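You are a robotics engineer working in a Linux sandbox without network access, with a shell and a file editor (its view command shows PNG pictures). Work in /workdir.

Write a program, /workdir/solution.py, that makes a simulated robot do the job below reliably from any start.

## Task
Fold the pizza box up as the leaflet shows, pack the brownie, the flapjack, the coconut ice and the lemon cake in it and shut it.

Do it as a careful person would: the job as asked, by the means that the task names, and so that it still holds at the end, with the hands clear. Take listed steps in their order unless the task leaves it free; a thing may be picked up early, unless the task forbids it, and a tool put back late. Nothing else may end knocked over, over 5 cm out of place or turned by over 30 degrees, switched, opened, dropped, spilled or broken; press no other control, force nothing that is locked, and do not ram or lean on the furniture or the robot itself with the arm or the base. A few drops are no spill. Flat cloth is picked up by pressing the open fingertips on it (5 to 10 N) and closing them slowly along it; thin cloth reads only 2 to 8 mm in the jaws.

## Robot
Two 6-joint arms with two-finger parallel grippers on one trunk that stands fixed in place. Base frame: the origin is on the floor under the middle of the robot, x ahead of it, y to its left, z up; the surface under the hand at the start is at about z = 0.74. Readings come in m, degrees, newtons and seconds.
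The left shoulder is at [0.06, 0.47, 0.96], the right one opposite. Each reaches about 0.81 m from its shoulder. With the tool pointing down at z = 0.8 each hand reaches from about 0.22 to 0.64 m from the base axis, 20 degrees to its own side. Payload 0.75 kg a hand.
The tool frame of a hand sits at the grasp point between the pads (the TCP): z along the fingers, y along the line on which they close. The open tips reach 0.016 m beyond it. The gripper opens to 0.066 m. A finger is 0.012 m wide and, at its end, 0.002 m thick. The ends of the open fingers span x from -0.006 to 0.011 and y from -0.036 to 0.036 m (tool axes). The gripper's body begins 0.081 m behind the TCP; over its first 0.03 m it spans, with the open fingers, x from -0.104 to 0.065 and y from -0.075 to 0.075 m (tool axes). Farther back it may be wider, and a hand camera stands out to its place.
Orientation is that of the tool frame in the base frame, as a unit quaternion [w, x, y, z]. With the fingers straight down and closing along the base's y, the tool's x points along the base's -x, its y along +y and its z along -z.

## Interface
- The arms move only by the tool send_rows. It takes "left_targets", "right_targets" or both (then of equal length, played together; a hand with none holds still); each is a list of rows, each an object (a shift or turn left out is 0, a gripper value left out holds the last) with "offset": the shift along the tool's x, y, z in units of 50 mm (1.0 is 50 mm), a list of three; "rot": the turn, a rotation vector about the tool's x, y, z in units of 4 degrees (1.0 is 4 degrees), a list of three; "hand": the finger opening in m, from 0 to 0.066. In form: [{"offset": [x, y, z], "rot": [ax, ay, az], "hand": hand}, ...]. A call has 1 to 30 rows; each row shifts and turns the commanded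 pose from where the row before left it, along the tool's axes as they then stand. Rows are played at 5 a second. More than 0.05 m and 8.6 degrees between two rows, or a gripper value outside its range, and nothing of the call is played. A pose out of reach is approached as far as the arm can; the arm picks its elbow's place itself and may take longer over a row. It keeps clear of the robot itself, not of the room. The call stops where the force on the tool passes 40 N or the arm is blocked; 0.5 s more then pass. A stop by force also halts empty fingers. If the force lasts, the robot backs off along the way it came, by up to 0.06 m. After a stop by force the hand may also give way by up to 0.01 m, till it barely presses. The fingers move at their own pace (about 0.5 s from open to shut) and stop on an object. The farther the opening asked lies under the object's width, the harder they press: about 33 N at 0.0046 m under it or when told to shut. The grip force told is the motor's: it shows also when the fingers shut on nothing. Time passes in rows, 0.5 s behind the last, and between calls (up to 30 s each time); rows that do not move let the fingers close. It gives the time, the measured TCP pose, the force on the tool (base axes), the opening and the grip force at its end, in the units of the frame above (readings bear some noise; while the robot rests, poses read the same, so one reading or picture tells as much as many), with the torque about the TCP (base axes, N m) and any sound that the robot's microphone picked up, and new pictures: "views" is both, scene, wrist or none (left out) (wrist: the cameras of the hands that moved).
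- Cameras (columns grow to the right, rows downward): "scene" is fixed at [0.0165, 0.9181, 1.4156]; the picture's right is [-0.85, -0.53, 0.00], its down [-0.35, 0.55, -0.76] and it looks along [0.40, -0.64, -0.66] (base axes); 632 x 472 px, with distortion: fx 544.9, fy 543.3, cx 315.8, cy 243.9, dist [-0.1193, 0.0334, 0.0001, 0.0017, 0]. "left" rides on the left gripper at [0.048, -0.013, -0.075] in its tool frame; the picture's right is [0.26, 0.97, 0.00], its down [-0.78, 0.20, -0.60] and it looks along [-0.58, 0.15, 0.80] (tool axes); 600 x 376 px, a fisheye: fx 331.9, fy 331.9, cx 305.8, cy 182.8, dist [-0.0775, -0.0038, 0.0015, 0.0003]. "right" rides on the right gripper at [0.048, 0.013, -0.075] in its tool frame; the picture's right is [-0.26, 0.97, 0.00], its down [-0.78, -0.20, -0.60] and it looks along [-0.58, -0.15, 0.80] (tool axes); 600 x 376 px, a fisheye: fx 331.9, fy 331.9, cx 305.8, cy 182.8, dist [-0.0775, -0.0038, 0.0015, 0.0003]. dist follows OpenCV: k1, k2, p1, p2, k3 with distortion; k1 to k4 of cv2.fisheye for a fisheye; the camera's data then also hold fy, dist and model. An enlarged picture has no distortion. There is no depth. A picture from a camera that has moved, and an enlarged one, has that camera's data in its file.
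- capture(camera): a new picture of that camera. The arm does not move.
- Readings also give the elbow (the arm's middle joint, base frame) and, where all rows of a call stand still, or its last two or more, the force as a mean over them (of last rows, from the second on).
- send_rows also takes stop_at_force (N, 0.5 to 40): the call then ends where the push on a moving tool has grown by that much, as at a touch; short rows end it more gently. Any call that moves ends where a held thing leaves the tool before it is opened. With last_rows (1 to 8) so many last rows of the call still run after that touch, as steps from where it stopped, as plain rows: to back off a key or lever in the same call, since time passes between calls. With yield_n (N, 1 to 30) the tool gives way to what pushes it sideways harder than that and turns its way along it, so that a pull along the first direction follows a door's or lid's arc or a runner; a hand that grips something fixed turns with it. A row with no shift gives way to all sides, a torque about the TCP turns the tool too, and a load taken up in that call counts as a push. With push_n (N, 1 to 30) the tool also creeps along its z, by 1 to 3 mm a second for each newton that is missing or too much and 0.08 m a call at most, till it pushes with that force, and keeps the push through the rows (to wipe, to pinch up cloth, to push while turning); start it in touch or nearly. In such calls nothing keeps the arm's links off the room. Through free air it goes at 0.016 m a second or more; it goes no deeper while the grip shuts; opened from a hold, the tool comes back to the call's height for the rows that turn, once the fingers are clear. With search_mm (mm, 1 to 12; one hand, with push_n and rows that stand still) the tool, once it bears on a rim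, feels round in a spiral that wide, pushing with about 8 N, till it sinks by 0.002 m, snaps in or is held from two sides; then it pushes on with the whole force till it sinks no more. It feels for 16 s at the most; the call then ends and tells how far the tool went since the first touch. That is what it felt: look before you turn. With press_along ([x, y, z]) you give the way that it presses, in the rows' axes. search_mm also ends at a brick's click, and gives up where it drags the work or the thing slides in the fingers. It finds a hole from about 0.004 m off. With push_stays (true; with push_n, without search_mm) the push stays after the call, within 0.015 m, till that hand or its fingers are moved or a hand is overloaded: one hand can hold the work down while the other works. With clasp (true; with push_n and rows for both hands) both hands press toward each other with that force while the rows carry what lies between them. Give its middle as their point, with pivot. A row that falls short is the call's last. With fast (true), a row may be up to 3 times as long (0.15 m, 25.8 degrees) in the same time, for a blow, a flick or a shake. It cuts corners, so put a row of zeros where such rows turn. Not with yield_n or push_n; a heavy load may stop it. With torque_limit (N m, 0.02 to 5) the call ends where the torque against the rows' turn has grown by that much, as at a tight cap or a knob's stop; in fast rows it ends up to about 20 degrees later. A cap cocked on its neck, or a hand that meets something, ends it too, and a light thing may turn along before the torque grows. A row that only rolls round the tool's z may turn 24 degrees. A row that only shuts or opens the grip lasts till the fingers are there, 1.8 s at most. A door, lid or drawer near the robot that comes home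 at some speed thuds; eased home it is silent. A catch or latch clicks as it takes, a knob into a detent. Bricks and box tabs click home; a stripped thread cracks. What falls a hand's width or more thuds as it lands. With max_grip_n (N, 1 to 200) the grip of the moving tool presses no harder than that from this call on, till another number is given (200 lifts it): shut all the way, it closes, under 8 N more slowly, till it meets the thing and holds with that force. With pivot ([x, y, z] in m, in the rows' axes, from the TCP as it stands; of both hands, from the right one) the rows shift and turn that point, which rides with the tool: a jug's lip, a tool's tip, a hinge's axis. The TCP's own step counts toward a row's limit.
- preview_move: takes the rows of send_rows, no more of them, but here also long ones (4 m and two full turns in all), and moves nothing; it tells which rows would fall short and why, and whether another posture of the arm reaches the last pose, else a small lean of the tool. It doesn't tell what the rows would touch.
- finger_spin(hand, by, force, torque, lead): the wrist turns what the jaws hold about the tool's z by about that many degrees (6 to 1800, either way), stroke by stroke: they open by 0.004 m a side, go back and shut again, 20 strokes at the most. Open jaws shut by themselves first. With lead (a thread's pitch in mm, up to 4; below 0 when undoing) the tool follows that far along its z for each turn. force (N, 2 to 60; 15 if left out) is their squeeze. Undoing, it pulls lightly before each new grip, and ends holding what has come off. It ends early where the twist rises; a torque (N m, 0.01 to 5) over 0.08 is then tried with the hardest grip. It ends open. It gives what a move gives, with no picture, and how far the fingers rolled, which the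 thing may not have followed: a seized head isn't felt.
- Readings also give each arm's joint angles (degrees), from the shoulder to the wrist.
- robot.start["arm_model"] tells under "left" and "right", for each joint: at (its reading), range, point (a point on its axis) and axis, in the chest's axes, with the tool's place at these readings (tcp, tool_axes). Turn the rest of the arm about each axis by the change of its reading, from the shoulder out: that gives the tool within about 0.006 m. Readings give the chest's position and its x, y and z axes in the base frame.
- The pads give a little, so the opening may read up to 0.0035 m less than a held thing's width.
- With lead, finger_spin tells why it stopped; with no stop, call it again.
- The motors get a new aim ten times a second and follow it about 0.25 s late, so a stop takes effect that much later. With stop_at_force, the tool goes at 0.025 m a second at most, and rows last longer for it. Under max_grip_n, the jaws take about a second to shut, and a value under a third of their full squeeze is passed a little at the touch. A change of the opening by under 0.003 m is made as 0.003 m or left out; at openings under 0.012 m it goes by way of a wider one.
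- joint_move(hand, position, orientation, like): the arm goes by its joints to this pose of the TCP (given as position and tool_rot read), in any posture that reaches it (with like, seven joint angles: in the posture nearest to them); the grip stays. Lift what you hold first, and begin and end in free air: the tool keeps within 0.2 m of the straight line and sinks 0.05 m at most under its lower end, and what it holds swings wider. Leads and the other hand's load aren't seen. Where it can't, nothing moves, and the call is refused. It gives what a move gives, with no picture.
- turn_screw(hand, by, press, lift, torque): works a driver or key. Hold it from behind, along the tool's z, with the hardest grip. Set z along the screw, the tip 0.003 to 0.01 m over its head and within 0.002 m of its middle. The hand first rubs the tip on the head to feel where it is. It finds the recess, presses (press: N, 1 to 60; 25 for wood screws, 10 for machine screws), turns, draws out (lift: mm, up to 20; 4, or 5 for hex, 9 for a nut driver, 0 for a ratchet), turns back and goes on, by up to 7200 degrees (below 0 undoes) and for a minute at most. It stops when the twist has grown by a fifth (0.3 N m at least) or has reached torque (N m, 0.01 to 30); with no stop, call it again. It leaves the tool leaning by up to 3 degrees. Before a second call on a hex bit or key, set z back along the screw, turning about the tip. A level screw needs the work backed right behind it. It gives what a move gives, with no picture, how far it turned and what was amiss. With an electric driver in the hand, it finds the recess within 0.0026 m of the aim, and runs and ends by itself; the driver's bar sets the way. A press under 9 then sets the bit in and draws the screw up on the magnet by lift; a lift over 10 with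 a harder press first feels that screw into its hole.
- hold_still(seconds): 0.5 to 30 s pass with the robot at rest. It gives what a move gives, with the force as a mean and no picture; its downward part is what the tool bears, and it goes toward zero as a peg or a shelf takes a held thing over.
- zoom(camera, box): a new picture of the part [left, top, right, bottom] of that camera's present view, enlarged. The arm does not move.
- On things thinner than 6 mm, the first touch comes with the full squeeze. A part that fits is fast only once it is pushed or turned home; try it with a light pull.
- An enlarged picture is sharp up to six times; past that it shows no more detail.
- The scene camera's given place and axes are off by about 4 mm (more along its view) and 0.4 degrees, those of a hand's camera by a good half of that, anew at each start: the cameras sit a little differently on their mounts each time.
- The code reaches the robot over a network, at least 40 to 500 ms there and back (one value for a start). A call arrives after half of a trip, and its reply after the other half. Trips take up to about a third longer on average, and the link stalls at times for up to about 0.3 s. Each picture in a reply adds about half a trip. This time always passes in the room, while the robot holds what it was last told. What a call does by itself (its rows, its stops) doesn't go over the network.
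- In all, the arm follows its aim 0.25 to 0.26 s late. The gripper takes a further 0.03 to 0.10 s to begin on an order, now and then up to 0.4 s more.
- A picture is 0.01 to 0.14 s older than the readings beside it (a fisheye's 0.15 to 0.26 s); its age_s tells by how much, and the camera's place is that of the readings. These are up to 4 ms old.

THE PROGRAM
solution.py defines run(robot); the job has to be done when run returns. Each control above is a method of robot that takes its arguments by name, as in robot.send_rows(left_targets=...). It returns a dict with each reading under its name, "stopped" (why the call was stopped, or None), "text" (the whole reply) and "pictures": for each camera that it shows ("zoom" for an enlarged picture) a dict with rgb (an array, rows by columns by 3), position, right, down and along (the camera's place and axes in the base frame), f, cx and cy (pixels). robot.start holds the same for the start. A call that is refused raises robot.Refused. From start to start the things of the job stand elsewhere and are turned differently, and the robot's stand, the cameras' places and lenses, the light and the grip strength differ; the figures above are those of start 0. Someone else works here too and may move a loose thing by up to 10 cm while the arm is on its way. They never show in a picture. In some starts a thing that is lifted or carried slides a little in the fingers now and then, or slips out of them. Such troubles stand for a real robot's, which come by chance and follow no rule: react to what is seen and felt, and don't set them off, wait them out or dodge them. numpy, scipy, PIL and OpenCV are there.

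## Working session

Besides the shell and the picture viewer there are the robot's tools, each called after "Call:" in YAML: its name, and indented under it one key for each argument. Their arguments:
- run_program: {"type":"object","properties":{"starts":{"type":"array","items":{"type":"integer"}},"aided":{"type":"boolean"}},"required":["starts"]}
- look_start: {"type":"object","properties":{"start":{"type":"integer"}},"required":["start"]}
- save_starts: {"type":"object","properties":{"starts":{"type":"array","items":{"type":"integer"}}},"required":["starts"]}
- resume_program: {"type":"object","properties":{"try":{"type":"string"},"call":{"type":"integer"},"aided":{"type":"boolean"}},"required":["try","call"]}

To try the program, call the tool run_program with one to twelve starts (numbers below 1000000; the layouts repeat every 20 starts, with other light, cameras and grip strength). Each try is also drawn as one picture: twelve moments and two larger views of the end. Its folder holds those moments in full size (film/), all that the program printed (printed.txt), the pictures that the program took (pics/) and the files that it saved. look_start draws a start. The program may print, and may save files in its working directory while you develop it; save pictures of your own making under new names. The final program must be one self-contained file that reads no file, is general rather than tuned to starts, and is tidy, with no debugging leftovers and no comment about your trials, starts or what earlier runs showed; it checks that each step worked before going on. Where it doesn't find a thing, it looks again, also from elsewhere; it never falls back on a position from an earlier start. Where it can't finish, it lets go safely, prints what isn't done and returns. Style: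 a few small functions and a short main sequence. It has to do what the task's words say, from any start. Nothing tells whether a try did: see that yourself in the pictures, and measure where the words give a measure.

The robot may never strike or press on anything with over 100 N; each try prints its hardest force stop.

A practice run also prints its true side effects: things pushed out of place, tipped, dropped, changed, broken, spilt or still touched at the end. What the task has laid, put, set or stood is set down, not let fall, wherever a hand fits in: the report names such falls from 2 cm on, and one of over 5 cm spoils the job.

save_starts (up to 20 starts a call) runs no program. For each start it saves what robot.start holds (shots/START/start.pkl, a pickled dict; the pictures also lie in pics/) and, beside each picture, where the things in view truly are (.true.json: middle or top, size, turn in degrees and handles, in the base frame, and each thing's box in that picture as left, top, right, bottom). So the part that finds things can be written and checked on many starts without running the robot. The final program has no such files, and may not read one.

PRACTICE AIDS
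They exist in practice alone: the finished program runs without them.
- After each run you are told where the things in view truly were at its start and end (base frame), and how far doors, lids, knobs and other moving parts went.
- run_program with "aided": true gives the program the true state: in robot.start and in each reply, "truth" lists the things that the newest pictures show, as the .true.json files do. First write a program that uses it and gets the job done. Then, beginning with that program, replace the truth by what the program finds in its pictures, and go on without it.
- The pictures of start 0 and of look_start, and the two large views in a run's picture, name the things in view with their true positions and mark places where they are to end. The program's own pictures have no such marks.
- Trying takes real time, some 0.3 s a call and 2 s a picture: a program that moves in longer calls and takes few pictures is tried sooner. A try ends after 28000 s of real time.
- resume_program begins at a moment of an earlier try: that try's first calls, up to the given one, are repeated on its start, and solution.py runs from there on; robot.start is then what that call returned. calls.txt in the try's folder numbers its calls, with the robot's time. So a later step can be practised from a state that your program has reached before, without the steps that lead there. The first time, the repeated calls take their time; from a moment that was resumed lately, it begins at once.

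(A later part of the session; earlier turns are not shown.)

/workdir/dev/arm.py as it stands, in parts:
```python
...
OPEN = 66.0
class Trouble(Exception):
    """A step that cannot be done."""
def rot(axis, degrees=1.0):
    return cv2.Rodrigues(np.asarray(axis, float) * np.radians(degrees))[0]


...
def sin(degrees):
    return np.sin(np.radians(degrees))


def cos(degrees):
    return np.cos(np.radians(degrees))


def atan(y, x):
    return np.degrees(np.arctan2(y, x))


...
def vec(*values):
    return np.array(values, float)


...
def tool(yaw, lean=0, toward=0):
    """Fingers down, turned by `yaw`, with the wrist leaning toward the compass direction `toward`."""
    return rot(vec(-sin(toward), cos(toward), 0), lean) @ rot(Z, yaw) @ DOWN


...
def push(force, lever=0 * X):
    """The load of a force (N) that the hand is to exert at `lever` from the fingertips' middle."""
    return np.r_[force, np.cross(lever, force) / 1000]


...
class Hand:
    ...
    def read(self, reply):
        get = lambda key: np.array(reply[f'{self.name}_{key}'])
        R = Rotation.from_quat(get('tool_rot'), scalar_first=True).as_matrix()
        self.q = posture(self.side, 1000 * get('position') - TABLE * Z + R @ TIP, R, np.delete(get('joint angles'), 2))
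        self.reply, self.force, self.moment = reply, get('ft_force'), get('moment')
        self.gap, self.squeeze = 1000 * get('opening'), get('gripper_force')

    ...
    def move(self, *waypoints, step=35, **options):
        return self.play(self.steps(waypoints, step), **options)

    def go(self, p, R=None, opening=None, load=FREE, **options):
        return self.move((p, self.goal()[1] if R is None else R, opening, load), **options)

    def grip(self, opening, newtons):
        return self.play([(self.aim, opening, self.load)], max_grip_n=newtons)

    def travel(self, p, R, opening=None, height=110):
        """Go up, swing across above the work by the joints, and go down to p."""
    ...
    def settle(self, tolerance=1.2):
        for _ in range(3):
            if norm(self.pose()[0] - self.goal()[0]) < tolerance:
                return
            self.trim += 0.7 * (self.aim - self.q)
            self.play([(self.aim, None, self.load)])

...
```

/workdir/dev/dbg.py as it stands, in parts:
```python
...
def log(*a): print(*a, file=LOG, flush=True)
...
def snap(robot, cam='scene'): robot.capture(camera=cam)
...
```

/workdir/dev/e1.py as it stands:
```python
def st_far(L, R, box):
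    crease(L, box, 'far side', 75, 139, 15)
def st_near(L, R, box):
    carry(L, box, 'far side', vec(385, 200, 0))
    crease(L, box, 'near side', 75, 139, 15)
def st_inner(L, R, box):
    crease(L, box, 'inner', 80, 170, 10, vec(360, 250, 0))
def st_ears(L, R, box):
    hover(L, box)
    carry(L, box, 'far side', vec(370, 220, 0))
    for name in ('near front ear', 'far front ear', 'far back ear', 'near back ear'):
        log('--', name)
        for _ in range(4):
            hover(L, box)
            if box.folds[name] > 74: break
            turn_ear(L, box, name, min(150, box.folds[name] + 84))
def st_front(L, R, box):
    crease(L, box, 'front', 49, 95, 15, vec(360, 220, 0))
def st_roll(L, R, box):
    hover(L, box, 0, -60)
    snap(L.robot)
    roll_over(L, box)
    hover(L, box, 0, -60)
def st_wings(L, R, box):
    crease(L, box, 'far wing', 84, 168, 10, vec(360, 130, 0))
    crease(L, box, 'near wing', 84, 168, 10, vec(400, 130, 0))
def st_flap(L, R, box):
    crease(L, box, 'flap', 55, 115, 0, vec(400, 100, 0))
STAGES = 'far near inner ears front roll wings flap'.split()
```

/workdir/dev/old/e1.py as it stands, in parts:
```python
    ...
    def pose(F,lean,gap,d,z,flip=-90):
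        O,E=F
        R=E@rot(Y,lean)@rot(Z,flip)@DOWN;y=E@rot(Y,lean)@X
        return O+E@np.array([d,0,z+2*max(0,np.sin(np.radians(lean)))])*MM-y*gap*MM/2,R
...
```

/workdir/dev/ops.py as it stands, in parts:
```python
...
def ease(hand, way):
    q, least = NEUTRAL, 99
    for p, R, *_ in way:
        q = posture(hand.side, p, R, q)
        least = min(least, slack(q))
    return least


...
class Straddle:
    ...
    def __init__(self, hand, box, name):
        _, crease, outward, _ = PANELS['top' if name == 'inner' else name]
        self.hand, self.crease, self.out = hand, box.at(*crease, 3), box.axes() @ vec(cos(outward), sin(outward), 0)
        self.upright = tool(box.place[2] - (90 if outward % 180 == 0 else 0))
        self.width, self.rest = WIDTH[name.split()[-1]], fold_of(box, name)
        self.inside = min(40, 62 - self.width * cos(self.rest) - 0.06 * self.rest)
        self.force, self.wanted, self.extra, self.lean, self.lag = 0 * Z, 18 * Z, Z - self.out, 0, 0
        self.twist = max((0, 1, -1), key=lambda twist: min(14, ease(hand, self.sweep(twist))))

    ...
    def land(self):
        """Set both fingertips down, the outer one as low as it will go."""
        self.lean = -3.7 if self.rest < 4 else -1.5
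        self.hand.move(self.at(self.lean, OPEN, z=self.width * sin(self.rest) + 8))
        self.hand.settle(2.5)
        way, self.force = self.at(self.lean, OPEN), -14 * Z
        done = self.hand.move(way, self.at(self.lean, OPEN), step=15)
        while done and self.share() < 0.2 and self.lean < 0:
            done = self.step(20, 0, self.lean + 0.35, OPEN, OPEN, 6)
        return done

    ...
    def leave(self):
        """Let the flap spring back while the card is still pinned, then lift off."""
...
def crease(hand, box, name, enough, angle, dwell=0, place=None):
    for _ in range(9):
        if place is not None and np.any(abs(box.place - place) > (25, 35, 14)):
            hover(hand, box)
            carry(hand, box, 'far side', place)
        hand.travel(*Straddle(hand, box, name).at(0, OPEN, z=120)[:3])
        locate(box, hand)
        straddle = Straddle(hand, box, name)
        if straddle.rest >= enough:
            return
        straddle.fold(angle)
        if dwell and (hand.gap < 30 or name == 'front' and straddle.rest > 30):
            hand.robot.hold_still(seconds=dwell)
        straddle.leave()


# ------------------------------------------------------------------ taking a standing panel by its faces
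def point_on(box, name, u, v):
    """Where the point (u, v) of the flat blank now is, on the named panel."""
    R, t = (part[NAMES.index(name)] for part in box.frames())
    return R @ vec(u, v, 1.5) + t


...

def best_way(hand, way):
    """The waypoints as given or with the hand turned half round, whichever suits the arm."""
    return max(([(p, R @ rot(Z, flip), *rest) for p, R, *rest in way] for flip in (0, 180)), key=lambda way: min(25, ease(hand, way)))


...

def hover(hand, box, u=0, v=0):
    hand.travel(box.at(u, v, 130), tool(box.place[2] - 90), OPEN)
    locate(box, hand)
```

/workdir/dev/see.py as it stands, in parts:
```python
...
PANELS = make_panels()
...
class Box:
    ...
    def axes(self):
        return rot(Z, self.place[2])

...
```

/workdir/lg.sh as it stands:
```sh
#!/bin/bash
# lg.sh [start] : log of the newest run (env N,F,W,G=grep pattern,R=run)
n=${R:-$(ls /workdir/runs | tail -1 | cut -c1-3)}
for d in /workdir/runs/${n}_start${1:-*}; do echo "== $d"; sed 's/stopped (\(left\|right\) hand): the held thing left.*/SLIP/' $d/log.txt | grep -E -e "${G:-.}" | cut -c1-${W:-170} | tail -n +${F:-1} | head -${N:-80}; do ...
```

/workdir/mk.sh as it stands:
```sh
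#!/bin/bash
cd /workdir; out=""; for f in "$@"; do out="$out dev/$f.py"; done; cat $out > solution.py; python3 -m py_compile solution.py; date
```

```bash
cd /workdir; awk '/-- far front ear/{f=1} f' runs/037_start18/log.txt | cut -c1-120 | sed -n '14,40p'; cat runs/037_start18/calls.txt | sed -n '200,206p;700,720p' | cut -c1-100; ls -la --time-style=full-iso runs/037_start18/ | awk '{print $7,$9}' | sort | sed -n '1,4p;$p' | cut -c1-60
```

```text
l#359 @321,248,130 e5,-1,1 F3,-1,0 M0,2 a-1,-0 g65.5/0 
  seen [ 3.9  0.9 -0.8] n 82 [319. 249.  39.] {'nf': 77, 'T': -1, 'NS': 75, 'I': 72, 'ff': 41, 'nb': 26, 'FS': 81}
l#362 @431,221,115 e0,-0,-0 F-3,1,-0 M-1,-1 a2,1 g65.5/0 
l#363 @431,221,67 e1,-1,-1 F1,-1,1 M0,0 a1,-0 g65.5/0 
l#364 @431,221,5 e1,-0,1 F-3,0,28 M33,90 a3,-1 g65.8/1 
l#365 @423,215,5 e1,-1,1 F2,-0,14 M28,32 a1,-2 g54.9/0 ff=52 
l#366 @413,215,4 e2,-2,1 F2,-2,11 M18,11 a-1,-1 g42.0/0 ff=71 
l#367 @404,220,4 e2,-2,1 F3,-2,13 M16,6 a-3,-4 g22.4/0 ff=95 [319,249,38] 
l#368 @400,231,3 e1,-2,1 F2,-2,12 M18,-14 a1,-3 g2.8/25 ff=119 nb=23 [320,253,36] 
l#369 @400,231,3 e1,-1,1 F2,-4,10 M-7,-12 a1,-3 g2.4/8 [320,255,35] 
l#370 @426,211,5 e0,8,0 F-7,9,26 M64,70 a9,2 g66.1/0 ff=62 [320,260,36] 
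l#371 @426,211,75 e4,3,-2 F1,-0,-2 M5,2 a2,-2 g65.8/0 [320,259,36] 
l#372 @323,250,130 e1,-0,-1 F3,-2,-1 M-3,0 a1,0 g65.8/0 
  seen [ 4.2  1.1 -0.6] n 80 [320. 259.  36.] {'nf': 77, 'T': -1, 'NS': 75, 'I': 72, 'ff': 62, 'nb': 22, 'FS': 80}
l#375 @427,232,115 e1,-2,-3 F-3,3,-0 M4,0 a-0,3 g65.8/0 
l#376 @427,232,67 e2,-2,-0 F-0,-0,0 M4,3 a-1,-1 g65.8/0 
l#377 @427,232,67 e-1,-0,-3 F1,-1,1 M-1,2 a-0,3 g65.8/0 
l#378 @427,232,67 e-1,0,-3 F0,-0,-0 M-1,-4 a0,4 g65.8/0 
l#379 @427,232,67 e-2,1,-3 F1,-0,0 M-3,-4 a4,6 g65.8/0 
l#380 @427,232,5 e-0,1,1 F0,0,21 M33,63 a0,0 g65.5/0 
l#381 @417,230,5 e0,0,1 F3,-3,10 M24,20 a3,-2 g56.0/0 ff=70 
l#382 @408,234,4 e-0,-1,1 F4,-3,7 M15,-6 a0,-4 g41.6/0 ff=92 FS=80 
l#383 @402,243,4 e-1,-1,1 F4,-3,9 M17,3 a4,-2 g22.7/0 ff=117 FS=78 
l#384 @403,254,3 e-2,0,1 F-0,-2,9 M-52,26 a5,-2 g4.6/10 ff=138 FS=76 [321,268,32] 
l#385 @403,254,3 e-2,0,1 F0,-1,11 M-51,22 a5,-2 g4.6/10 
l#386 @422,228,5 e3,13,0 F-5,8,21 M61,51 a13,2 g65.8/3 ff=72 nb=21 [323,274,33] 
l#387 @422,228,75 e2,3,3 F-1,1,-2 M-3,-1 a1,-4 g64.4/0 [324,272,33] 
200 299.3 s send_rows
201 300.5 s send_rows
202 301.5 s send_rows
203 302.3 s send_rows
204 302.4 s capture
205 303.6 s send_rows
206 304.4 s send_rows
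700 1092.0 s send_rows
701 1092.8 s send_rows
702 1093.6 s send_rows
703 1094.4 s send_rows
704 1095.2 s send_rows
705 1096.0 s send_rows
706 1097.3 s send_rows
707 1098.6 s send_rows
708 1099.7 s send_rows
709 1100.6 s send_rows
710 1102.2 s send_rows
711 1103.1 s send_rows
712 1104.2 s send_rows
713 1105.0 s send_rows
714 1120.6 s hold_still
715 1123.2 s send_rows
716 1124.6 s send_rows
 
00:00:00.000000000 calls.txt
00:00:00.000000000 film.png
01:55:42.075851260 ..
02:13:12.171889640 .
```

```bash
cd /workdir
python3 - <<'E'
s=open('dev/ops.py').read()
i=s.index('def best_way(');j=s.index('def hover(')
s=s[:i]+'''def best_flip(hand, way):
    """No turn or a half turn of the hand about its fingers, whichever suits the arm along the waypoints."""
    return max((rot(Z, flip) for flip in (0, 180)), key=lambda F: min(25, ease(hand, [(p, R @ F) for p, R, *_ in way])))


def turn_ear(hand, box, name, angle, dwell=0):
    """Pin the card with one fingertip where the ear is to go and draw the ear up to it with the other."""
    su, sv = np.sign(PANELS[name][1])
    rest, along = box.folds[name], lambda fold: box.axes() @ vec(-su * sin(fold), sv * cos(fold), 0)
    anchor, flip = box.at(86.5 * su, 88.3 * sv, 3) + (46 if rest < 20 else 50) * along(angle), np.eye(3)

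    def at(fold, gap, force=0 * Z, z=0):
        out = along(fold + 0.18 * (angle - fold) - 90)
        n = out * cos(4) + Z * sin(4)
        return (anchor + n * gap / 2 + z * Z, rot(np.cross(out, Z), 4) @ tool(atan(out[1], out[0]) - 90) @ flip, gap,
                push(force, -n * gap / 2))

    flip, force = best_flip(hand, [at(rest, OPEN), at((rest + angle) / 2, 30), at(angle, 0)]), -11 * Z
    hand.travel(*at(rest, OPEN, z=110)[:3])
    hand.move(at(rest, OPEN, z=62), at(rest, OPEN, z=6), at(rest, OPEN), at(rest, OPEN, force))
    back = 0.58 * (angle - 12)
    for fold, squeeze in zip([*np.linspace(rest, angle, 6)[1:], (2 * angle + back) / 3, (angle + 2 * back) / 3, back], [8] * 5 + [200] * 3):
        force = force + (0.3, 0.3, 0.6) * (hand.force - 16 * Z)
        hand.move(at(fold, min(OPEN, 66 * sin(angle - fold)), force), step=8, max_grip_n=squeeze)
        if dwell and fold == angle:
            hand.robot.hold_still(seconds=dwell)
    hand.move(at(back, OPEN, z=2), at(back, OPEN, z=70))


def roll_over(hand, box):
    """With the front wall half up, push the inner wall down over the ears and squeeze the two walls together."""
    R = tool(box.place[2])
    at = lambda inner, z, gap, press=0: (box.at(0, inner - gap / 2, z), R, gap, push(-press * Z))
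    start = (point_on(box, 'inner', 0, -189) - box.at(0, 0)) @ box.axes()
    log('start', start)
    way = [at(start[1] - 2, 115, 52), at(start[1] - 2, start[2] + 8, 52), at(start[1] + 8, start[2] - 6, 50, 1), at(-74, 57, 48, 2),
           at(-62, 48, 44, 3), at(-60, 39, 40, 4), at(-62, 30, 34, 4), at(-68, 23, 26, 4), at(-76, 19, 18, 4), at(-82, 18, 11, 4)]
    hand.travel(*way[0][:3])
    hand.move(way[1])
    hand.settle(2)
    for k, w in enumerate(way[2:]):
        hand.move(w, step=8, max_grip_n=14)
        if k % 2: snap(hand.robot, 'left')
    hand.grip(0, 14)
    for z, press in ((16, 12), (14, 20), (11, 26), (8, 28)):
        hand.move((*at(-83, z, 10, press)[:2], None, push(-press * Z)), step=4)
    hand.move((hand.pose()[0], R, None, push(-8 * Z)))
    hand.grip(0, 33)
    snap(hand.robot, 'left')
    hand.grip(30, 200)
    hand.go(box.at(0, -88, 110))


'''+s[j:]
s=s.replace("""        self.hand.move(self.at(self.lean, OPEN, z=self.width * sin(self.rest) + 8))
""","""        p, *rest = self.at(self.lean, OPEN, z=self.width * sin(self.rest) + 8)
        self.hand.move(*[(p + self.detour + z * Z, *rest) for z in (55, 0) if self.detour.any()], (p, *rest))
""")
s=s.replace("""        self.inside = min(40""","""        self.detour = 12 * self.out * (name == 'front' and self.rest < 15)
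        self.inside = min(40""")
s=s.replace("""    for _ in range(9):
        if place""","""    for _ in range(8):
        if place""").replace("""        straddle.leave()

""","""        straddle.leave()
    raise Trouble(name + ' would not fold')

""")
open('dev/ops.py','w').write(s)
s=open('dev/e1.py').read()
s=s.replace("""            if box.folds[name] > 74: break
            turn_ear(L, box, name, min(150, box.folds[name] + 84))""","""            if box.folds[name] > 70: break
            turn_ear(L, box, name, min(144, box.folds[name] + 82), 8 * (box.folds[name] > 50))""").replace("far near inner ears","far near ears inner").replace("'front', 49","'front', 48")
open('dev/e1.py','w').write(s)
E
./mk.sh arm see cal ops dbg e_loc e1 e_run
```

```text
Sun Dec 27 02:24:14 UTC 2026
```

Call:
run_program:
  starts: [18,38,58]
  aided: true

```text
start 18: the program ran to its end; ended at 165 s after 134 calls; force stops 0; side effects: none; picture: runs/038_start18/film.png
truly, at the start (base frame, m): pizza box middle [0.392, 0.191, 0.741], turned 3.0 degrees; brownie middle [0.499, -0.299, 0.759], turned -117.0 degrees; pizza box inside top [0.392, 0.192, 0.743], turned 3.0 degrees; flapjack middle [0.537, -0.222, 0.759], turned -115.0 degrees; coconut ice middle [0.409, -0.255, 0.759], turned -113.0 degrees; lemon cake middle [0.448, -0.178, 0.759], turned -116.0 degrees; pizza box left front ear middle [0.285, 0.068, 0.741], turned to -0.0 degrees (shut 90.0, open 0.0); square cake slab middle [0.473, -0.238, 0.744], turned -116.0 degrees; pizza box front wall middle [0.397, 0.074, 0.741], turned to -0.0 degrees (shut 90.0, open 0.0); pizza box wall top middle [0.398, 0.045, 0.741], turned to -0.0 degrees (shut 90.0, open 0.0); pizza box left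 side middle [0.28, 0.186, 0.741], turned to 0.0 degrees (shut 90.0, open 0.0); pizza box inner wall middle [0.399, 0.016, 0.741], turned to 0.0 degrees (shut 90.0, open 0.0); pizza box right front ear middle [0.509, 0.078, 0.741], turned to -0.0 degrees (shut 90.0, open 0.0); pizza box left back ear middle [0.275, 0.302, 0.741], turned to 0.0 degrees (shut 90.0, open 0.0); pizza box right side middle [0.504, 0.196, 0.741], turned to 0.0 degrees (shut 90.0, open 0.0); pizza box back wall middle [0.386, 0.308, 0.741], turned to -0.0 degrees (shut 90.0, open 0.0)
truly, at the end (base frame, m): pizza box middle [0.351, 0.157, 0.741], turned 18.0 degrees; brownie middle [0.499, -0.299, 0.759], turned -117.0 degrees; pizza box inside top [0.351, 0.159, 0.743], turned 18.0 degrees; flapjack middle [0.537, -0.222, 0.759], turned -115.0 degrees; coconut ice middle [0.409, -0.255, 0.759], turned -113.0 degrees; lemon cake middle [0.448, -0.178, 0.759], turned -116.0 degrees; pizza box right side middle [0.458, 0.192, 0.742], turned to 0.5 degrees (shut 90.0, open 0.0); pizza box right front ear middle [0.494, 0.08, 0.742], turned to 0.3 degrees (shut 90.0, open 0.0); pizza box right back ear middle [0.422, 0.303, 0.742], turned to 0.5 degrees (shut 90.0, open 0.0); pizza box front wall middle [0.387, 0.046, 0.742], turned to 0.2 degrees (shut 90.0, open 0.0); pizza box back wall middle [0.315, 0.269, 0.742], turned to 0.0 degrees (shut 90.0, open 0.0); pizza box wall top middle [0.396, 0.018, 0.742], turned to -0.0 degrees (shut 90.0, open 0.0); pizza box inner wall middle [0.405, -0.009, 0.742], turned to -0.0 degrees (shut 90.0, open 0.0); pizza box left side middle [0.245, 0.123, 0.742], turned to 0.2 degrees (shut 90.0, open 0.0); pizza box right lid wing middle [0.377, 0.41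, 0.742], turned to 0.0 degrees (shut 90.0, open 0.0); pizza box left front ear middle [0.281, 0.011, 0.742], turned to 0.2 degrees (shut 90.0, open 0.0)
truly, parts that move: pizza box left front ear turns from 90 (shut) to 0 (open) degrees: -0 at the start, -0 to 0.2 on the way, 0.2 at the end; pizza box front wall turns from 90 (shut) to 0 (open) degrees: -0 at the start, -0 to 0.3 on the way, 0.2 at the end; pizza box wall top turns from 90 (shut) to 0 (open) degrees: -0 at the start, -0 to -0 on the way, -0 at the end; pizza box left side turns from 90 (shut) to 0 (open) degrees: 0 at the start, 0 to 0.2 on the way, 0.2 at the end; pizza box inner wall turns from 90 (shut) to 0 (open) degrees: 0 at the start, 0 to 0 on the way, -0 at the end; pizza box right front ear turns from 90 (shut) to 0 (open) degrees: -0 at the start, -0 to 0.3 on the way, 0.3 at the end; pizza box left back ear turns from 90 (shut) to 0 (open) degrees: 0 at the start, 0 to 0.3 on the way, 0.3 at the end; pizza box right side turns from 90 (shut) to 0 (open) degrees: 0 at the start, 0 to 15.8 on the way, 0.5 at the end

start 38: the program ran to its end; ended at 1034 s after 703 calls; force stops 2, the hardest at 45 N; side effects: none; picture: runs/038_start38/film.png
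truly, at the start (base frame, m): pizza box middle [0.392, 0.191, 0.741], turned 3.0 degrees; brownie middle [0.499, -0.299, 0.759], turned -117.0 degrees; pizza box inside top [0.392, 0.192, 0.743], turned 3.0 degrees; flapjack middle [0.537, -0.222, 0.759], turned -115.0 degrees; coconut ice middle [0.409, -0.255, 0.759], turned -113.0 degrees; lemon cake middle [0.448, -0.178, 0.759], turned -116.0 degrees; pizza box front wall middle [0.397, 0.074, 0.741], turned to -0.0 degrees (shut 90.0, open 0.0); pizza box left front ear middle [0.285, 0.068, 0.741], turned to -0.0 degrees (shut 90.0, open 0.0); pizza box wall top middle [0.398, 0.045, 0.741], turned to -0.0 degrees (shut 90.0, open 0.0); pizza box inner wall middle [0.399, 0.016, 0.741], turned to 0.0 degrees (shut 90.0, open 0.0); pizza box left side middle [0.28, 0.186, 0.741], turned to 0.0 degrees (shut 90.0, open 0.0); pizza box right front ear middle [0.509, 0.078, 0.741], turned to -0.0 degrees (shut 90.0, open 0.0); pizza box right side middle [0.504, 0.196, 0.741], turned to 0.0 degrees (shut 90.0, open 0.0); pizza box back wall middle [0.386, 0.308, 0.741], turned to -0.0 degrees (shut 90.0, open 0.0); pizza box left back ear middle [0.275, 0.302, 0.741], turned to 0.0 degrees (shut 90.0, open 0.0); square cake slab middle [0.473, -0.238, 0.744], turned -116.0 degrees
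truly, at the end (base frame, m): pizza box middle [0.357, 0.249, 0.742], turned -1.0 degrees; brownie middle [0.499, -0.299, 0.759], turned -117.0 degrees; pizza box inside top [0.357, 0.251, 0.743], turned -1.0 degrees; flapjack middle [0.537, -0.222, 0.759], turned -115.0 degrees; coconut ice middle [0.409, -0.255, 0.759], turned -113.0 degrees; lemon cake middle [0.448, -0.178, 0.759], turned -116.0 degrees; pizza box inner wall middle [0.353, 0.078, 0.759], turned to 25.9 degrees (shut 90.0, open 0.0); pizza box right front ear middle [0.418, 0.152, 0.772], turned to 75.2 degrees (shut 90.0, open 0.0); pizza box front wall middle [0.354, 0.132, 0.744], turned to 5.4 degrees (shut 90.0, open 0.0); pizza box wall top middle [0.354, 0.103, 0.747], turned to -1.5 degrees (shut 90.0, open 0.0); pizza box left front ear middle [0.293, 0.159, 0.771], turned to 82.6 degrees (shut 90.0, open 0.0); pizza box right side middle [0.448, 0.247, 0.767], turned to 78.8 degrees (shut 90.0, open 0.0); pizza box left side middle [0.266, 0.251, 0.767], turned to 81.5 degrees (shut 90.0, open 0.0); pizza box right back ear middle [0.423, 0.341, 0.772], turned to 80.2 degrees (shut 90.0, open 0.0); pizza box left back ear middle [0.296, 0.345, 0.771], turned to 77.6 degrees (shut 90.0, open 0.0); pizza box back wall middle [0.359, 0.367, 0.742], turned to -0.1 degrees (shut 90.0, open 0.0)
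truly, parts that move: pizza box front wall turns from 90 (shut) to 0 (open) degrees: -0 at the start, -0.3 to 25.8 on the way, 5.4 at the end; pizza box left front ear turns from 90 (shut) to 0 (open) degrees: -0 at the start, -12.6 to 141 on the way, 82.6 at the end; pizza box wall top turns from 90 (shut) to 0 (open) degrees: -0 at the start, -5.8 to 13.3 on the way, -1.5 at the end; pizza box inner wall turns from 90 (shut) to 0 (open) degrees: 0 at the start, -1.1 to 154.7 on the way, 25.9 at the end; pizza box left side turns from 90 (shut) to 0 (open) degrees: 0 at the start, 0 to 140.7 on the way, 81.5 at the end; pizza box right front ear turns from 90 (shut) to 0 (open) degrees: -0 at the start, -0.5 to 129.1 on the way, 75.2 at the end; pizza box right side turns from 90 (shut) to 0 (open) degrees: 0 at the start, 0 to 134.4 on the way, 78.8 at the end; pizza box back wall turns from 90 (shut) to 0 (open) degrees: -0 at the start, -1.4 to 0.3 on the way, -0.1 at the end

start 58: the program ran to its end; ended at 1168 s after 777 calls; force stops 7, the hardest at 45 N; side effects: none; picture: runs/038_start58/film.png
truly, at the start (base frame, m): pizza box middle [0.392, 0.191, 0.741], turned 3.0 degrees; brownie middle [0.499, -0.299, 0.759], turned -117.0 degrees; pizza box inside top [0.392, 0.192, 0.743], turned 3.0 degrees; flapjack middle [0.537, -0.222, 0.759], turned -115.0 degrees; coconut ice middle [0.409, -0.255, 0.759], turned -113.0 degrees; lemon cake middle [0.448, -0.178, 0.759], turned -116.0 degrees; pizza box front wall middle [0.397, 0.074, 0.741], turned to -0.0 degrees (shut 90.0, open 0.0); pizza box left front ear middle [0.285, 0.068, 0.741], turned to -0.0 degrees (shut 90.0, open 0.0); pizza box wall top middle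 [0.398, 0.045, 0.741], turned to -0.0 degrees (shut 90.0, open 0.0); pizza box inner wall middle [0.399, 0.016, 0.741], turned to 0.0 degrees (shut 90.0, open 0.0); square cake slab middle [0.473, -0.238, 0.744], turned -116.0 degrees; pizza box left side middle [0.28, 0.186, 0.741], turned to 0.0 degrees (shut 90.0, open 0.0); pizza box right front ear middle [0.509, 0.078, 0.741], turned to -0.0 degrees (shut 90.0, open 0.0); pizza box right side middle [0.504, 0.196, 0.741], turned to 0.0 degrees (shut 90.0, open 0.0); pizza box back wall middle [0.386, 0.308, 0.741], turned to -0.0 degrees (shut 90.0, open 0.0); pizza box left back ear middle [0.275, 0.302, 0.741], turned to 0.0 degrees (shut 90.0, open 0.0)
truly, at the end (base frame, m): pizza box middle [0.403, 0.102, 0.742], turned 0.0 degrees; brownie middle [0.499, -0.299, 0.759], turned -117.0 degrees; pizza box inside top [0.403, 0.104, 0.743], turned 0.0 degrees; flapjack middle [0.537, -0.222, 0.759], turned -115.0 degrees; coconut ice middle [0.409, -0.255, 0.759], turned -113.0 degrees; lemon cake middle [0.448, -0.178, 0.759], turned -116.0 degrees; pizza box lid flap middle [0.404, 0.427, 0.761], turned to 64.8 degrees (shut 90.0, open 0.0); pizza box lid middle [0.404, 0.331, 0.741], turned to 0.0 degrees (shut 90.0, open 0.0); pizza box right lid wing middle [0.484, 0.335, 0.761], turned to 95.9 degrees (shut 90.0, open 0.0); pizza box left lid wing middle [0.322, 0.335, 0.761], turned to 90.6 degrees (shut 90.0, open 0.0); pizza box back wall middle [0.403, 0.219, 0.742], turned to -0.0 degrees (shut 90.0, open 0.0); pizza box right back ear middle [0.466, 0.193, 0.771], turned to 83.6 degrees (shut 90.0, open 0.0); pizza box left back ear middle [0.295, 0.219, 0.754], turned to -0.8 degrees (shut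 90.0, open 0.0); square cake slab middle [0.473, -0.238, 0.744], turned -116.0 degrees; pizza box right side middle [0.494, 0.102, 0.767], turned to 80.2 degrees (shut 90.0, open 0.0); pizza box left side middle [0.295, 0.102, 0.755], turned to 30.8 degrees (shut 90.0, open 0.0)
truly, parts that move: pizza box front wall turns from 90 (shut) to 0 (open) degrees: -0 at the start, -0.3 to 118.9 on the way, 26.9 at the end; pizza box left front ear turns from 90 (shut) to 0 (open) degrees: -0 at the start, -0 to 136.7 on the way, 66 at the end; pizza box wall top turns from 90 (shut) to 0 (open) degrees: -0 at the start, -0.1 to 21.2 on the way, 9 at the end; pizza box inner wall turns from 90 (shut) to 0 (open) degrees: 0 at the start, -0.1 to 154.6 on the way, 83 at the end; pizza box left side turns from 90 (shut) to 0 (open) degrees: 0 at the start, 0 to 131.3 on the way, 30.8 at the end; pizza box right front ear turns from 90 (shut) to 0 (open) degrees: -0 at the start, -1.6 to 157.7 on the way, 82 at the end; pizza box right side turns from 90 (shut) to 0 (open) degrees: 0 at the start, 0 to 135.9 on the way, 80.2 at the end; pizza box back wall turns from 90 (shut) to 0 (open) degrees: -0 at the start, -0.5 to 1.3 on the way, -0 at the end
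```

```bash
cd /workdir; R=038 N=400 W=150 G='seen|---|STOP|CKPT|^--|TROUBLE' ./lg.sh | sed -e "s/[' ]//g" -e 's/seen\[[^]]*\]n[0-9]*//' -e 's/stoppedinrow.*thetool/ /' | awk '{printf "%s\n",$0}' | cut -c1-110
```

```text
==/workdir/runs/038_start18
---far
[392.191.3.]{}
[387.188.4.]{}
[382.185.5.]{}
[376.182.7.]{}
[369.178.8.]{}
[366.174.10.]{}
[360.170.12.]{}
[356.165.14.]{}
TROUBLEfarsidewouldnotfold
==/workdir/runs/038_start38
---far
[392.191.3.]{}
[388.187.5.]{}
[382.183.7.]{FS:1}
[381.177.9.]{FS:2}
[375.171.13.]{FS:13}
[364.168.14.]{FS:31}
[361.166.14.]{FS:80}
CKPTfar122
---near
[387.200.1.]{FS:80}
STOP passeditslimitat45N(thereadings[2,-1,4,-0,-0,-0]
[398.195.-2.]{NS:18,FS:80}
STOP passeditslimitat43N(thereadings[-1,2,2,-0,0,0]
[409.193.-2.]{NS:34,FS:79}
[413.192.-2.]{NS:84,FS:79}
CKPTnear194
---ears
[413.192.-2.]{NS:84,FS:79}
--nearfrontear
[373.221.0.]{NS:84,FS:80}
[373.225.0.]{nf:38,NS:84,FS:80}
[373.228.-1.]{nf:60,NS:83,FS:79}
[371.230.-1.]{nf:83,NS:82,FS:79}
--farfrontear
[371.230.-1.]{nf:83,NS:82,FS:79}
[369.236.-1.]{nf:83,NS:82,ff:37,FS:80}
[371.239.-2.]{nf:83,NS:82,ff:56,FS:77}
[373.241.-2.]{nf:83,NS:82,ff:76,FS:76}
--farbackear
[373.241.-2.]{nf:83,NS:82,ff:76,FS:76}
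[372.238.-4.]{nf:83,NS:82,ff:76,FS:80,fb:37}
[373.235.-4.]{nf:82,NS:82,ff:75,FS:77,fb:59}
[375.234.-4.]{nf:82,NS:82,ff:75,FS:74,fb:81}
--nearbackear
[375.234.-4.]{nf:82,NS:82,ff:75,FS:74,fb:81}
[374.230.-3.]{nf:82,NS:84,ff:75,FS:74,nb:36,fb:81}
[372.226.-3.]{nf:82,NS:82,ff:75,FS:74,nb:56,fb:81}
[366.221.-4.]{nf:82,NS:82,ff:75,FS:74,nb:78,fb:81}
CKPTears389
---inner
[366.221.-4.]{nf:82,NS:82,ff:75,FS:74,nb:78,fb:81}
[372.224.-7.]{nf:82,T:1,I:-1,NS:82,ff:74,FS:74,nb:78,fb:81}
[383.228.-10.]{nf:82,T:1,NS:82,ff:74,FS:74,nb:78,fb:81}
STOP ;thecommandedposeisnowthe[-1,3,9,-0,-0,-0]
[396.234.-15.]{nf:82,I:13,NS:82,ff:74,FS:74,nb:78,fb:81}
[402.241.-17.]{nf:82,I:32,NS:82,ff:74,FS:74,nb:78,fb:81}
[366.252.0.]{nf:82,I:32,NS:82,ff:74,FS:80,nb:78,fb:81}
[366.256.0.]{nf:82,T:2,I:87,NS:82,ff:76,FS:80,nb:78,fb:80}
CKPTinner509
---front
[366.256.0.]{nf:82,T:2,I:87,NS:82,ff:76,FS:80,nb:78,fb:80}
[361.221.-1.]{nf:82,T:1,I:87,NS:82,ff:76,FS:80,nb:78,fb:80}
[363.223.-2.]{F:7,nf:83,T:-2,I:48,NS:82,ff:76,FS:79,nb:78,fb:80}
[363.218.-2.]{F:5,nf:83,T:-2,I:48,NS:82,ff:76,FS:79,nb:78,fb:80}
[361.222.-2.]{F:5,nf:83,T:-2,I:31,NS:82,ff:76,FS:79,nb:78,fb:80}
[360.227.-1.]{F:5,nf:83,T:-2,I:28,NS:82,ff:76,FS:79,nb:78,fb:80}
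[359.229.-1.]{F:5,nf:83,T:-2,I:26,NS:82,ff:75,FS:79,nb:78,fb:80}
[359.241.-1.]{F:5,nf:83,T:-2,I:26,NS:82,ff:75,FS:79,nb:78,fb:80}
[358.249.-2.]{F:5,nf:83,T:-2,I:26,NS:82,ff:75,FS:79,nb:78,fb:80}
TROUBLEfrontwouldnotfold
==/workdir/runs/038_start58
---far
[392.191.3.]{}
[386.187.4.]{}
[382.182.8.]{FS:10}
[375.181.8.]{FS:29}
[371.182.8.]{FS:80}
CKPTfar83
---near
[386.202.1.]{FS:80}
STOP passeditslimitat43N(thereadings[2,0,4,0,-0,0]
[395.197.-3.]{NS:21,FS:80}
[402.199.-2.]{NS:40,FS:79}
[405.199.-2.]{NS:78,FS:79}
CKPTnear156
---ears
[405.199.-2.]{NS:78,FS:79}
--nearfrontear
[373.220.0.]{NS:78,FS:80}
[375.225.0.]{nf:39,NS:77,FS:80}
[375.228.-1.]{nf:60,NS:75,FS:80}
[371.230.0.]{nf:80,NS:71,FS:79}
--farfrontear
[371.230.0.]{nf:80,NS:71,FS:79}
[373.239.-3.]{nf:80,NS:71,ff:35,FS:80}
[373.241.-2.]{nf:80,NS:71,ff:53,FS:77}
[375.242.-3.]{nf:80,NS:71,ff:76,FS:75}
--farbackear
[375.242.-3.]{nf:80,NS:71,ff:76,FS:75}
[374.240.-3.]{nf:80,NS:71,ff:76,FS:80,fb:39}
[375.237.-4.]{nf:80,NS:71,ff:76,FS:77,fb:61}
[376.236.-4.]{nf:80,NS:71,ff:76,FS:74,fb:85}
--nearbackear
[376.236.-4.]{nf:80,NS:71,ff:76,FS:74,fb:85}
[419.242.2.]{nf:80,NS:29,ff:76,FS:74,fb:85,nw:1}
[416.238.2.]{nf:79,NS:29,ff:76,FS:74,nb:-1,fb:84,nw:1}
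[417.235.2.]{nf:79,NS:30,ff:75,FS:74,nb:-1,fb:84,nw:1}
CKPTears361
---inner
[418.232.3.]{nf:79,NS:29,ff:75,FS:74,nb:-1,fb:84,nw:1}
[365.252.0.]{nf:79,NS:30,ff:75,FS:80,nb:-1,fb:84,nw:1}
STOP passeditslimitat42N(thereadings[0,-1,1,0,-0,0]
[376.258.-4.]{nf:79,T:1,I:14,NS:30,ff:75,FS:80,nb:-1,fb:84,nw:1}
[375.261.-4.]{nf:79,T:1,I:38,NS:30,ff:75,FS:80,nb:-1,fb:84,nw:1}
STOP ;thecommandedposeisnowthe[0,-0,4,0,-1,-0]
STOPSLIP
[375.263.-4.]{nf:79,T:1,I:75,NS:30,ff:76,FS:80,nb:-1,fb:84,nw:1}
[375.264.-4.]{nf:79,T:10,I:92,NS:30,ff:76,FS:76,nb:-1,fb:84,nw:1}
CKPTinner452
---front
[375.264.-4.]{nf:79,T:10,I:92,NS:30,ff:76,FS:76,nb:-1,fb:84,nw:1}
[364.223.-1.]{nf:79,T:10,I:92,NS:30,ff:76,FS:80,nb:-1,fb:84,nw:1}
[366.226.-2.]{F:19,nf:80,T:10,I:93,NS:30,ff:76,FS:80,nb:-1,fb:84,nw:1}
[366.219.-2.]{F:58,nf:81,T:7,I:63,NS:30,ff:93,FS:64,B:1,nb:-1,fb:84,nw:1}
CKPTfront510
---roll
[369.211.-1.]{F:57,nf:80,T:6,I:66,NS:30,ff:92,FS:64,nb:-1,fb:84,nw:1}
STOP passeditslimitat42N(thereadings[0,1,2,0,0,-1]
STOP passeditslimitat42N(thereadings[-1,2,1,-1,-1,0]
STOP passeditslimitat44N(thereadings[-1,0,3,-1,0,0]
[375.315.-2.]{F:25,nf:65,T:9,I:83,NS:29,ff:82,FS:68,nb:-1,fb:84,nw:1}
CKPTroll547
---wings
[375.315.-2.]{F:25,nf:65,T:9,I:83,NS:29,ff:82,FS:68,nb:-1,fb:84,nw:1}
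[370.135.-1.]{F:25,nf:65,T:9,I:83,NS:30,ff:82,FS:80,nb:-1,fb:84}
[368.134.0.]{F:25,nf:65,T:9,I:83,NS:30,ff:82,FS:80,fb:84,fw:5}
[368.135.0.]{F:25,nf:65,T:9,I:83,NS:30,ff:82,FS:80,fb:84,fw:10}
[368.134.0.]{F:25,nf:65,T:9,I:83,NS:30,ff:82,FS:80,fb:84,fw:41}
[367.134.0.]{F:25,nf:65,T:9,I:83,NS:30,ff:82,FS:80,fb:84,fw:96}
[367.134.0.]{F:25,nf:66,T:9,I:83,NS:30,ff:82,FS:80,fb:84,fw:96}
[402.133.1.]{F:25,nf:66,T:9,I:83,NS:30,ff:82,FS:80,fb:84,fw:96}
STOP passeditslimitat44N(thereadings[-2,1,2,-1,-0,1]
[403.133.0.]{F:25,nf:66,T:9,I:83,NS:30,ff:82,FS:80,fb:84,fw:96,nw:27}
STOP passeditslimitat45N(thereadings[-3,2,5,0,1,0]
[409.132.0.]{F:25,nf:66,T:9,I:83,NS:31,ff:82,FS:80,fb:84,fw:96,nw:91}
CKPTwings710
---flap
[409.132.0.]{F:25,nf:66,T:9,I:83,NS:31,ff:82,FS:80,fb:84,fw:96,nw:91}
[435.127.5.]{F:25,nf:66,T:9,I:83,NS:31,ff:82,FS:80,fb:84,fw:96,nw:91,fl:1
STOP ;thecommandedposeisnowthe[0,-1,5,0,-0,-0]
[441.125.6.]{F:27,nf:66,T:9,I:83,NS:31,ff:82,FS:80,fb:84,fw:96,nw:91,fl:
[403.102.0.]{F:27,nf:66,T:9,I:83,NS:31,ff:82,FS:80,fb:84,fw:96,nw:91,fl:4
[403.102.0.]{F:27,nf:66,T:9,I:83,NS:31,ff:82,FS:80,fb:84,fw:96,nw:91,fl:6
CKPTflap777
```

```bash
cd /workdir; sed -n '5,40p' runs/038_start18/log.txt | cut -c1-110; echo; awk '/--- near/{f=1} f' runs/038_start58/log.txt | cut -c1-110 | sed -n '12,28p'
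```

```text
l#9 @502,196,1 e0,2,2 F-9,3,19 M3,-45 a11,-7 g64.0/0 
l#10 @502,196,1 e0,3,2 F-1,-2,22 M3,-7 a22,-10 g64.8/0 
l#11 @500,196,1 e1,3,2 F4,-1,16 M2,51 a18,-11 g61.2/0 
l#12 @500,196,1 e0,3,2 F4,-0,14 M2,33 a17,-10 g60.5/6 
l#13 @499,196,2 e2,3,2 F1,-3,23 M-2,80 a21,-15 g60.5/6 
l#14 @499,196,3 e1,3,1 F9,2,24 M10,76 a11,-5 g60.2/10 FS=3 
l#15 @499,196,4 e0,3,1 F12,1,26 M10,73 a3,-1 g60.2/13 FS=5 [391,190,3] 
l#16 @499,196,6 e-1,3,1 F12,1,27 M16,82 a1,6 g59.8/15 FS=8 [390,189,4] 
l#17 @498,196,8 e-2,4,1 F11,1,29 M16,91 a-4,12 g59.8/14 FS=12 [389,188,4] 
l#18 @498,196,10 e-5,4,-0 F7,3,32 M24,75 a-9,21 g52.2/0 FS=0 
l#19 @502,196,4 e-4,2,1 F-10,5,25 M2,82 a15,-1 g66.1/0 [387,188,4] 
l#20 @502,196,74 e0,1,-1 F-0,0,-2 M2,-1 a-1,0 g65.8/0 
l#21 @502,196,123 e-1,0,0 F-1,0,-2 M0,-1 a1,1 g65.8/0 
  seen [ 1.9  0.4 -0.1] n 112 [387. 188.   4.] {}
l#24 @498,196,9 e-2,0,-2 F-4,3,1 M3,2 a3,0 g65.8/0 
l#25 @498,196,1 e1,1,2 F-9,2,20 M5,-49 a10,-7 g64.0/0 
l#26 @498,196,1 e1,1,2 F3,-5,21 M-8,80 a16,-13 g65.8/0 
l#27 @496,196,1 e0,1,2 F5,-0,14 M8,41 a11,-11 g60.2/0 
l#28 @496,196,1 e0,1,2 F3,0,12 M-4,36 a13,-12 g59.8/6 
l#29 @494,195,2 e1,1,2 F2,-3,21 M-1,79 a17,-16 g59.8/7 
l#30 @494,195,3 e1,1,1 F7,1,25 M4,86 a9,-9 g59.5/10 FS=4 
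l#31 @494,195,4 e1,1,1 F11,4,27 M16,76 a-0,-0 g59.5/12 [387,187,4] 
l#32 @494,195,6 e-0,2,1 F12,1,26 M15,81 a-2,5 g59.2/15 FS=8 [386,186,5] 
l#33 @494,195,8 e-1,2,1 F12,2,28 M13,90 a-6,12 g59.2/15 FS=12 [385,186,5] 
l#34 @493,195,10 e-4,2,-0 F7,3,33 M22,79 a-15,21 g51.4/0 FS=0 [385,185,5] 
l#35 @498,196,4 e-4,-0,1 F-10,5,24 M2,87 a14,-0 g66.1/0 [382,185,5] 
l#36 @498,196,74 e1,-1,-1 F-0,-0,-2 M0,-5 a1,2 g65.8/0 
l#37 @498,196,123 e0,-0,1 F-1,-0,-2 M7,-4 a-2,-2 g65.8/0 
  seen [2.2 0.5 0.2] n 106 [382. 185.   5.] {}
l#40 @493,195,9 e1,1,-1 F-3,2,1 M4,-2 a1,1 g65.8/0 
l#41 @493,195,1 e3,1,2 F-9,2,19 M-1,-58 a10,-10 g64.4/0 
l#42 @493,195,1 e3,1,2 F6,-6,19 M-7,60 a15,-16 g65.5/0 
l#43 @491,195,1 e2,2,2 F5,-0,15 M4,45 a11,-20 g59.8/0 
l#44 @491,195,1 e1,1,2 F2,1,16 M-1,43 a11,-16 g57.4/7 
l#45 @488,195,2 e4,2,2 F3,-4,19 M-6,67 a14,-19 g57.4/7 
l#46 @488,195,3 e4,2,2 F7,2,25 M6,79 a5,-11 g57.0/10 FS=3 

l#95 @278,199,9 e1,1,0 F0,0,1 M2,4 a1,1 g65.9/0 
l#96 @278,199,1 e0,1,2 F3,2,26 M8,85 a-1,3 g65.2/0 
l#97 @278,199,1 e0,2,2 F2,2,23 M3,72 a-3,5 g65.2/0 
l#98 @278,199,1 e0,2,1 F-3,2,22 M16,-70 a-1,7 g65.9/0 
l#99 @280,199,1 e0,2,1 F-0,1,18 M12,-66 a0,6 g61.2/5 
l#100 @280,199,1 e0,2,2 F-2,1,19 M19,-68 a1,7 g61.2/5 
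l#101 @280,199,2 e-0,2,1 F-1,2,24 M15,-87 a1,7 g61.2/4 
l#102 @280,199,3 e0,2,1 F-7,-0,28 M18,-85 a5,4 g60.8/8 NS=4 
l#103 @280,199,4 e2,3,1 F-10,-3,25 M4,-67 a5,-5 g60.8/15 [388,200,-1] 
l#104 @281,199,6 e5,4,0 F-11,-1,28 M6,-83 a8,-13 g60.8/14 NS=8 [390,199,-2] 
l#105 @281,199,8 e6,5,0 F-11,-1,27 M-3,-90 a13,-18 g60.5/13 NS=13 [392,198,-3] 
l#106 @282,199,10 e6,5,0 F-11,-1,29 M2,-84 a16,-19 g59.8/14 NS=18 
l#107 @283,199,12 e6,5,0 F-10,-2,29 M7,-84 a16,-26 g59.8/13 NS=23 
l#108 @283,199,15 e6,5,0 F-8,-0,31 M14,-76 a14,-27 g59.0/14 NS=28 
l#109 @285,199,17 e6,5,0 F-8,-1,29 M14,-63 a15,-29 g58.3/12 NS=34 [393,198,-3] 
l#110 @287,199,19 e6,5,0 F-7,-1,28 M6,-45 a14,-27 g56.5/11 NS=40 
l#111 @289,199,20 e4,5,1 F-6,1,31 M1,-42 a12,-24 g54.4/10 NS=45 
```

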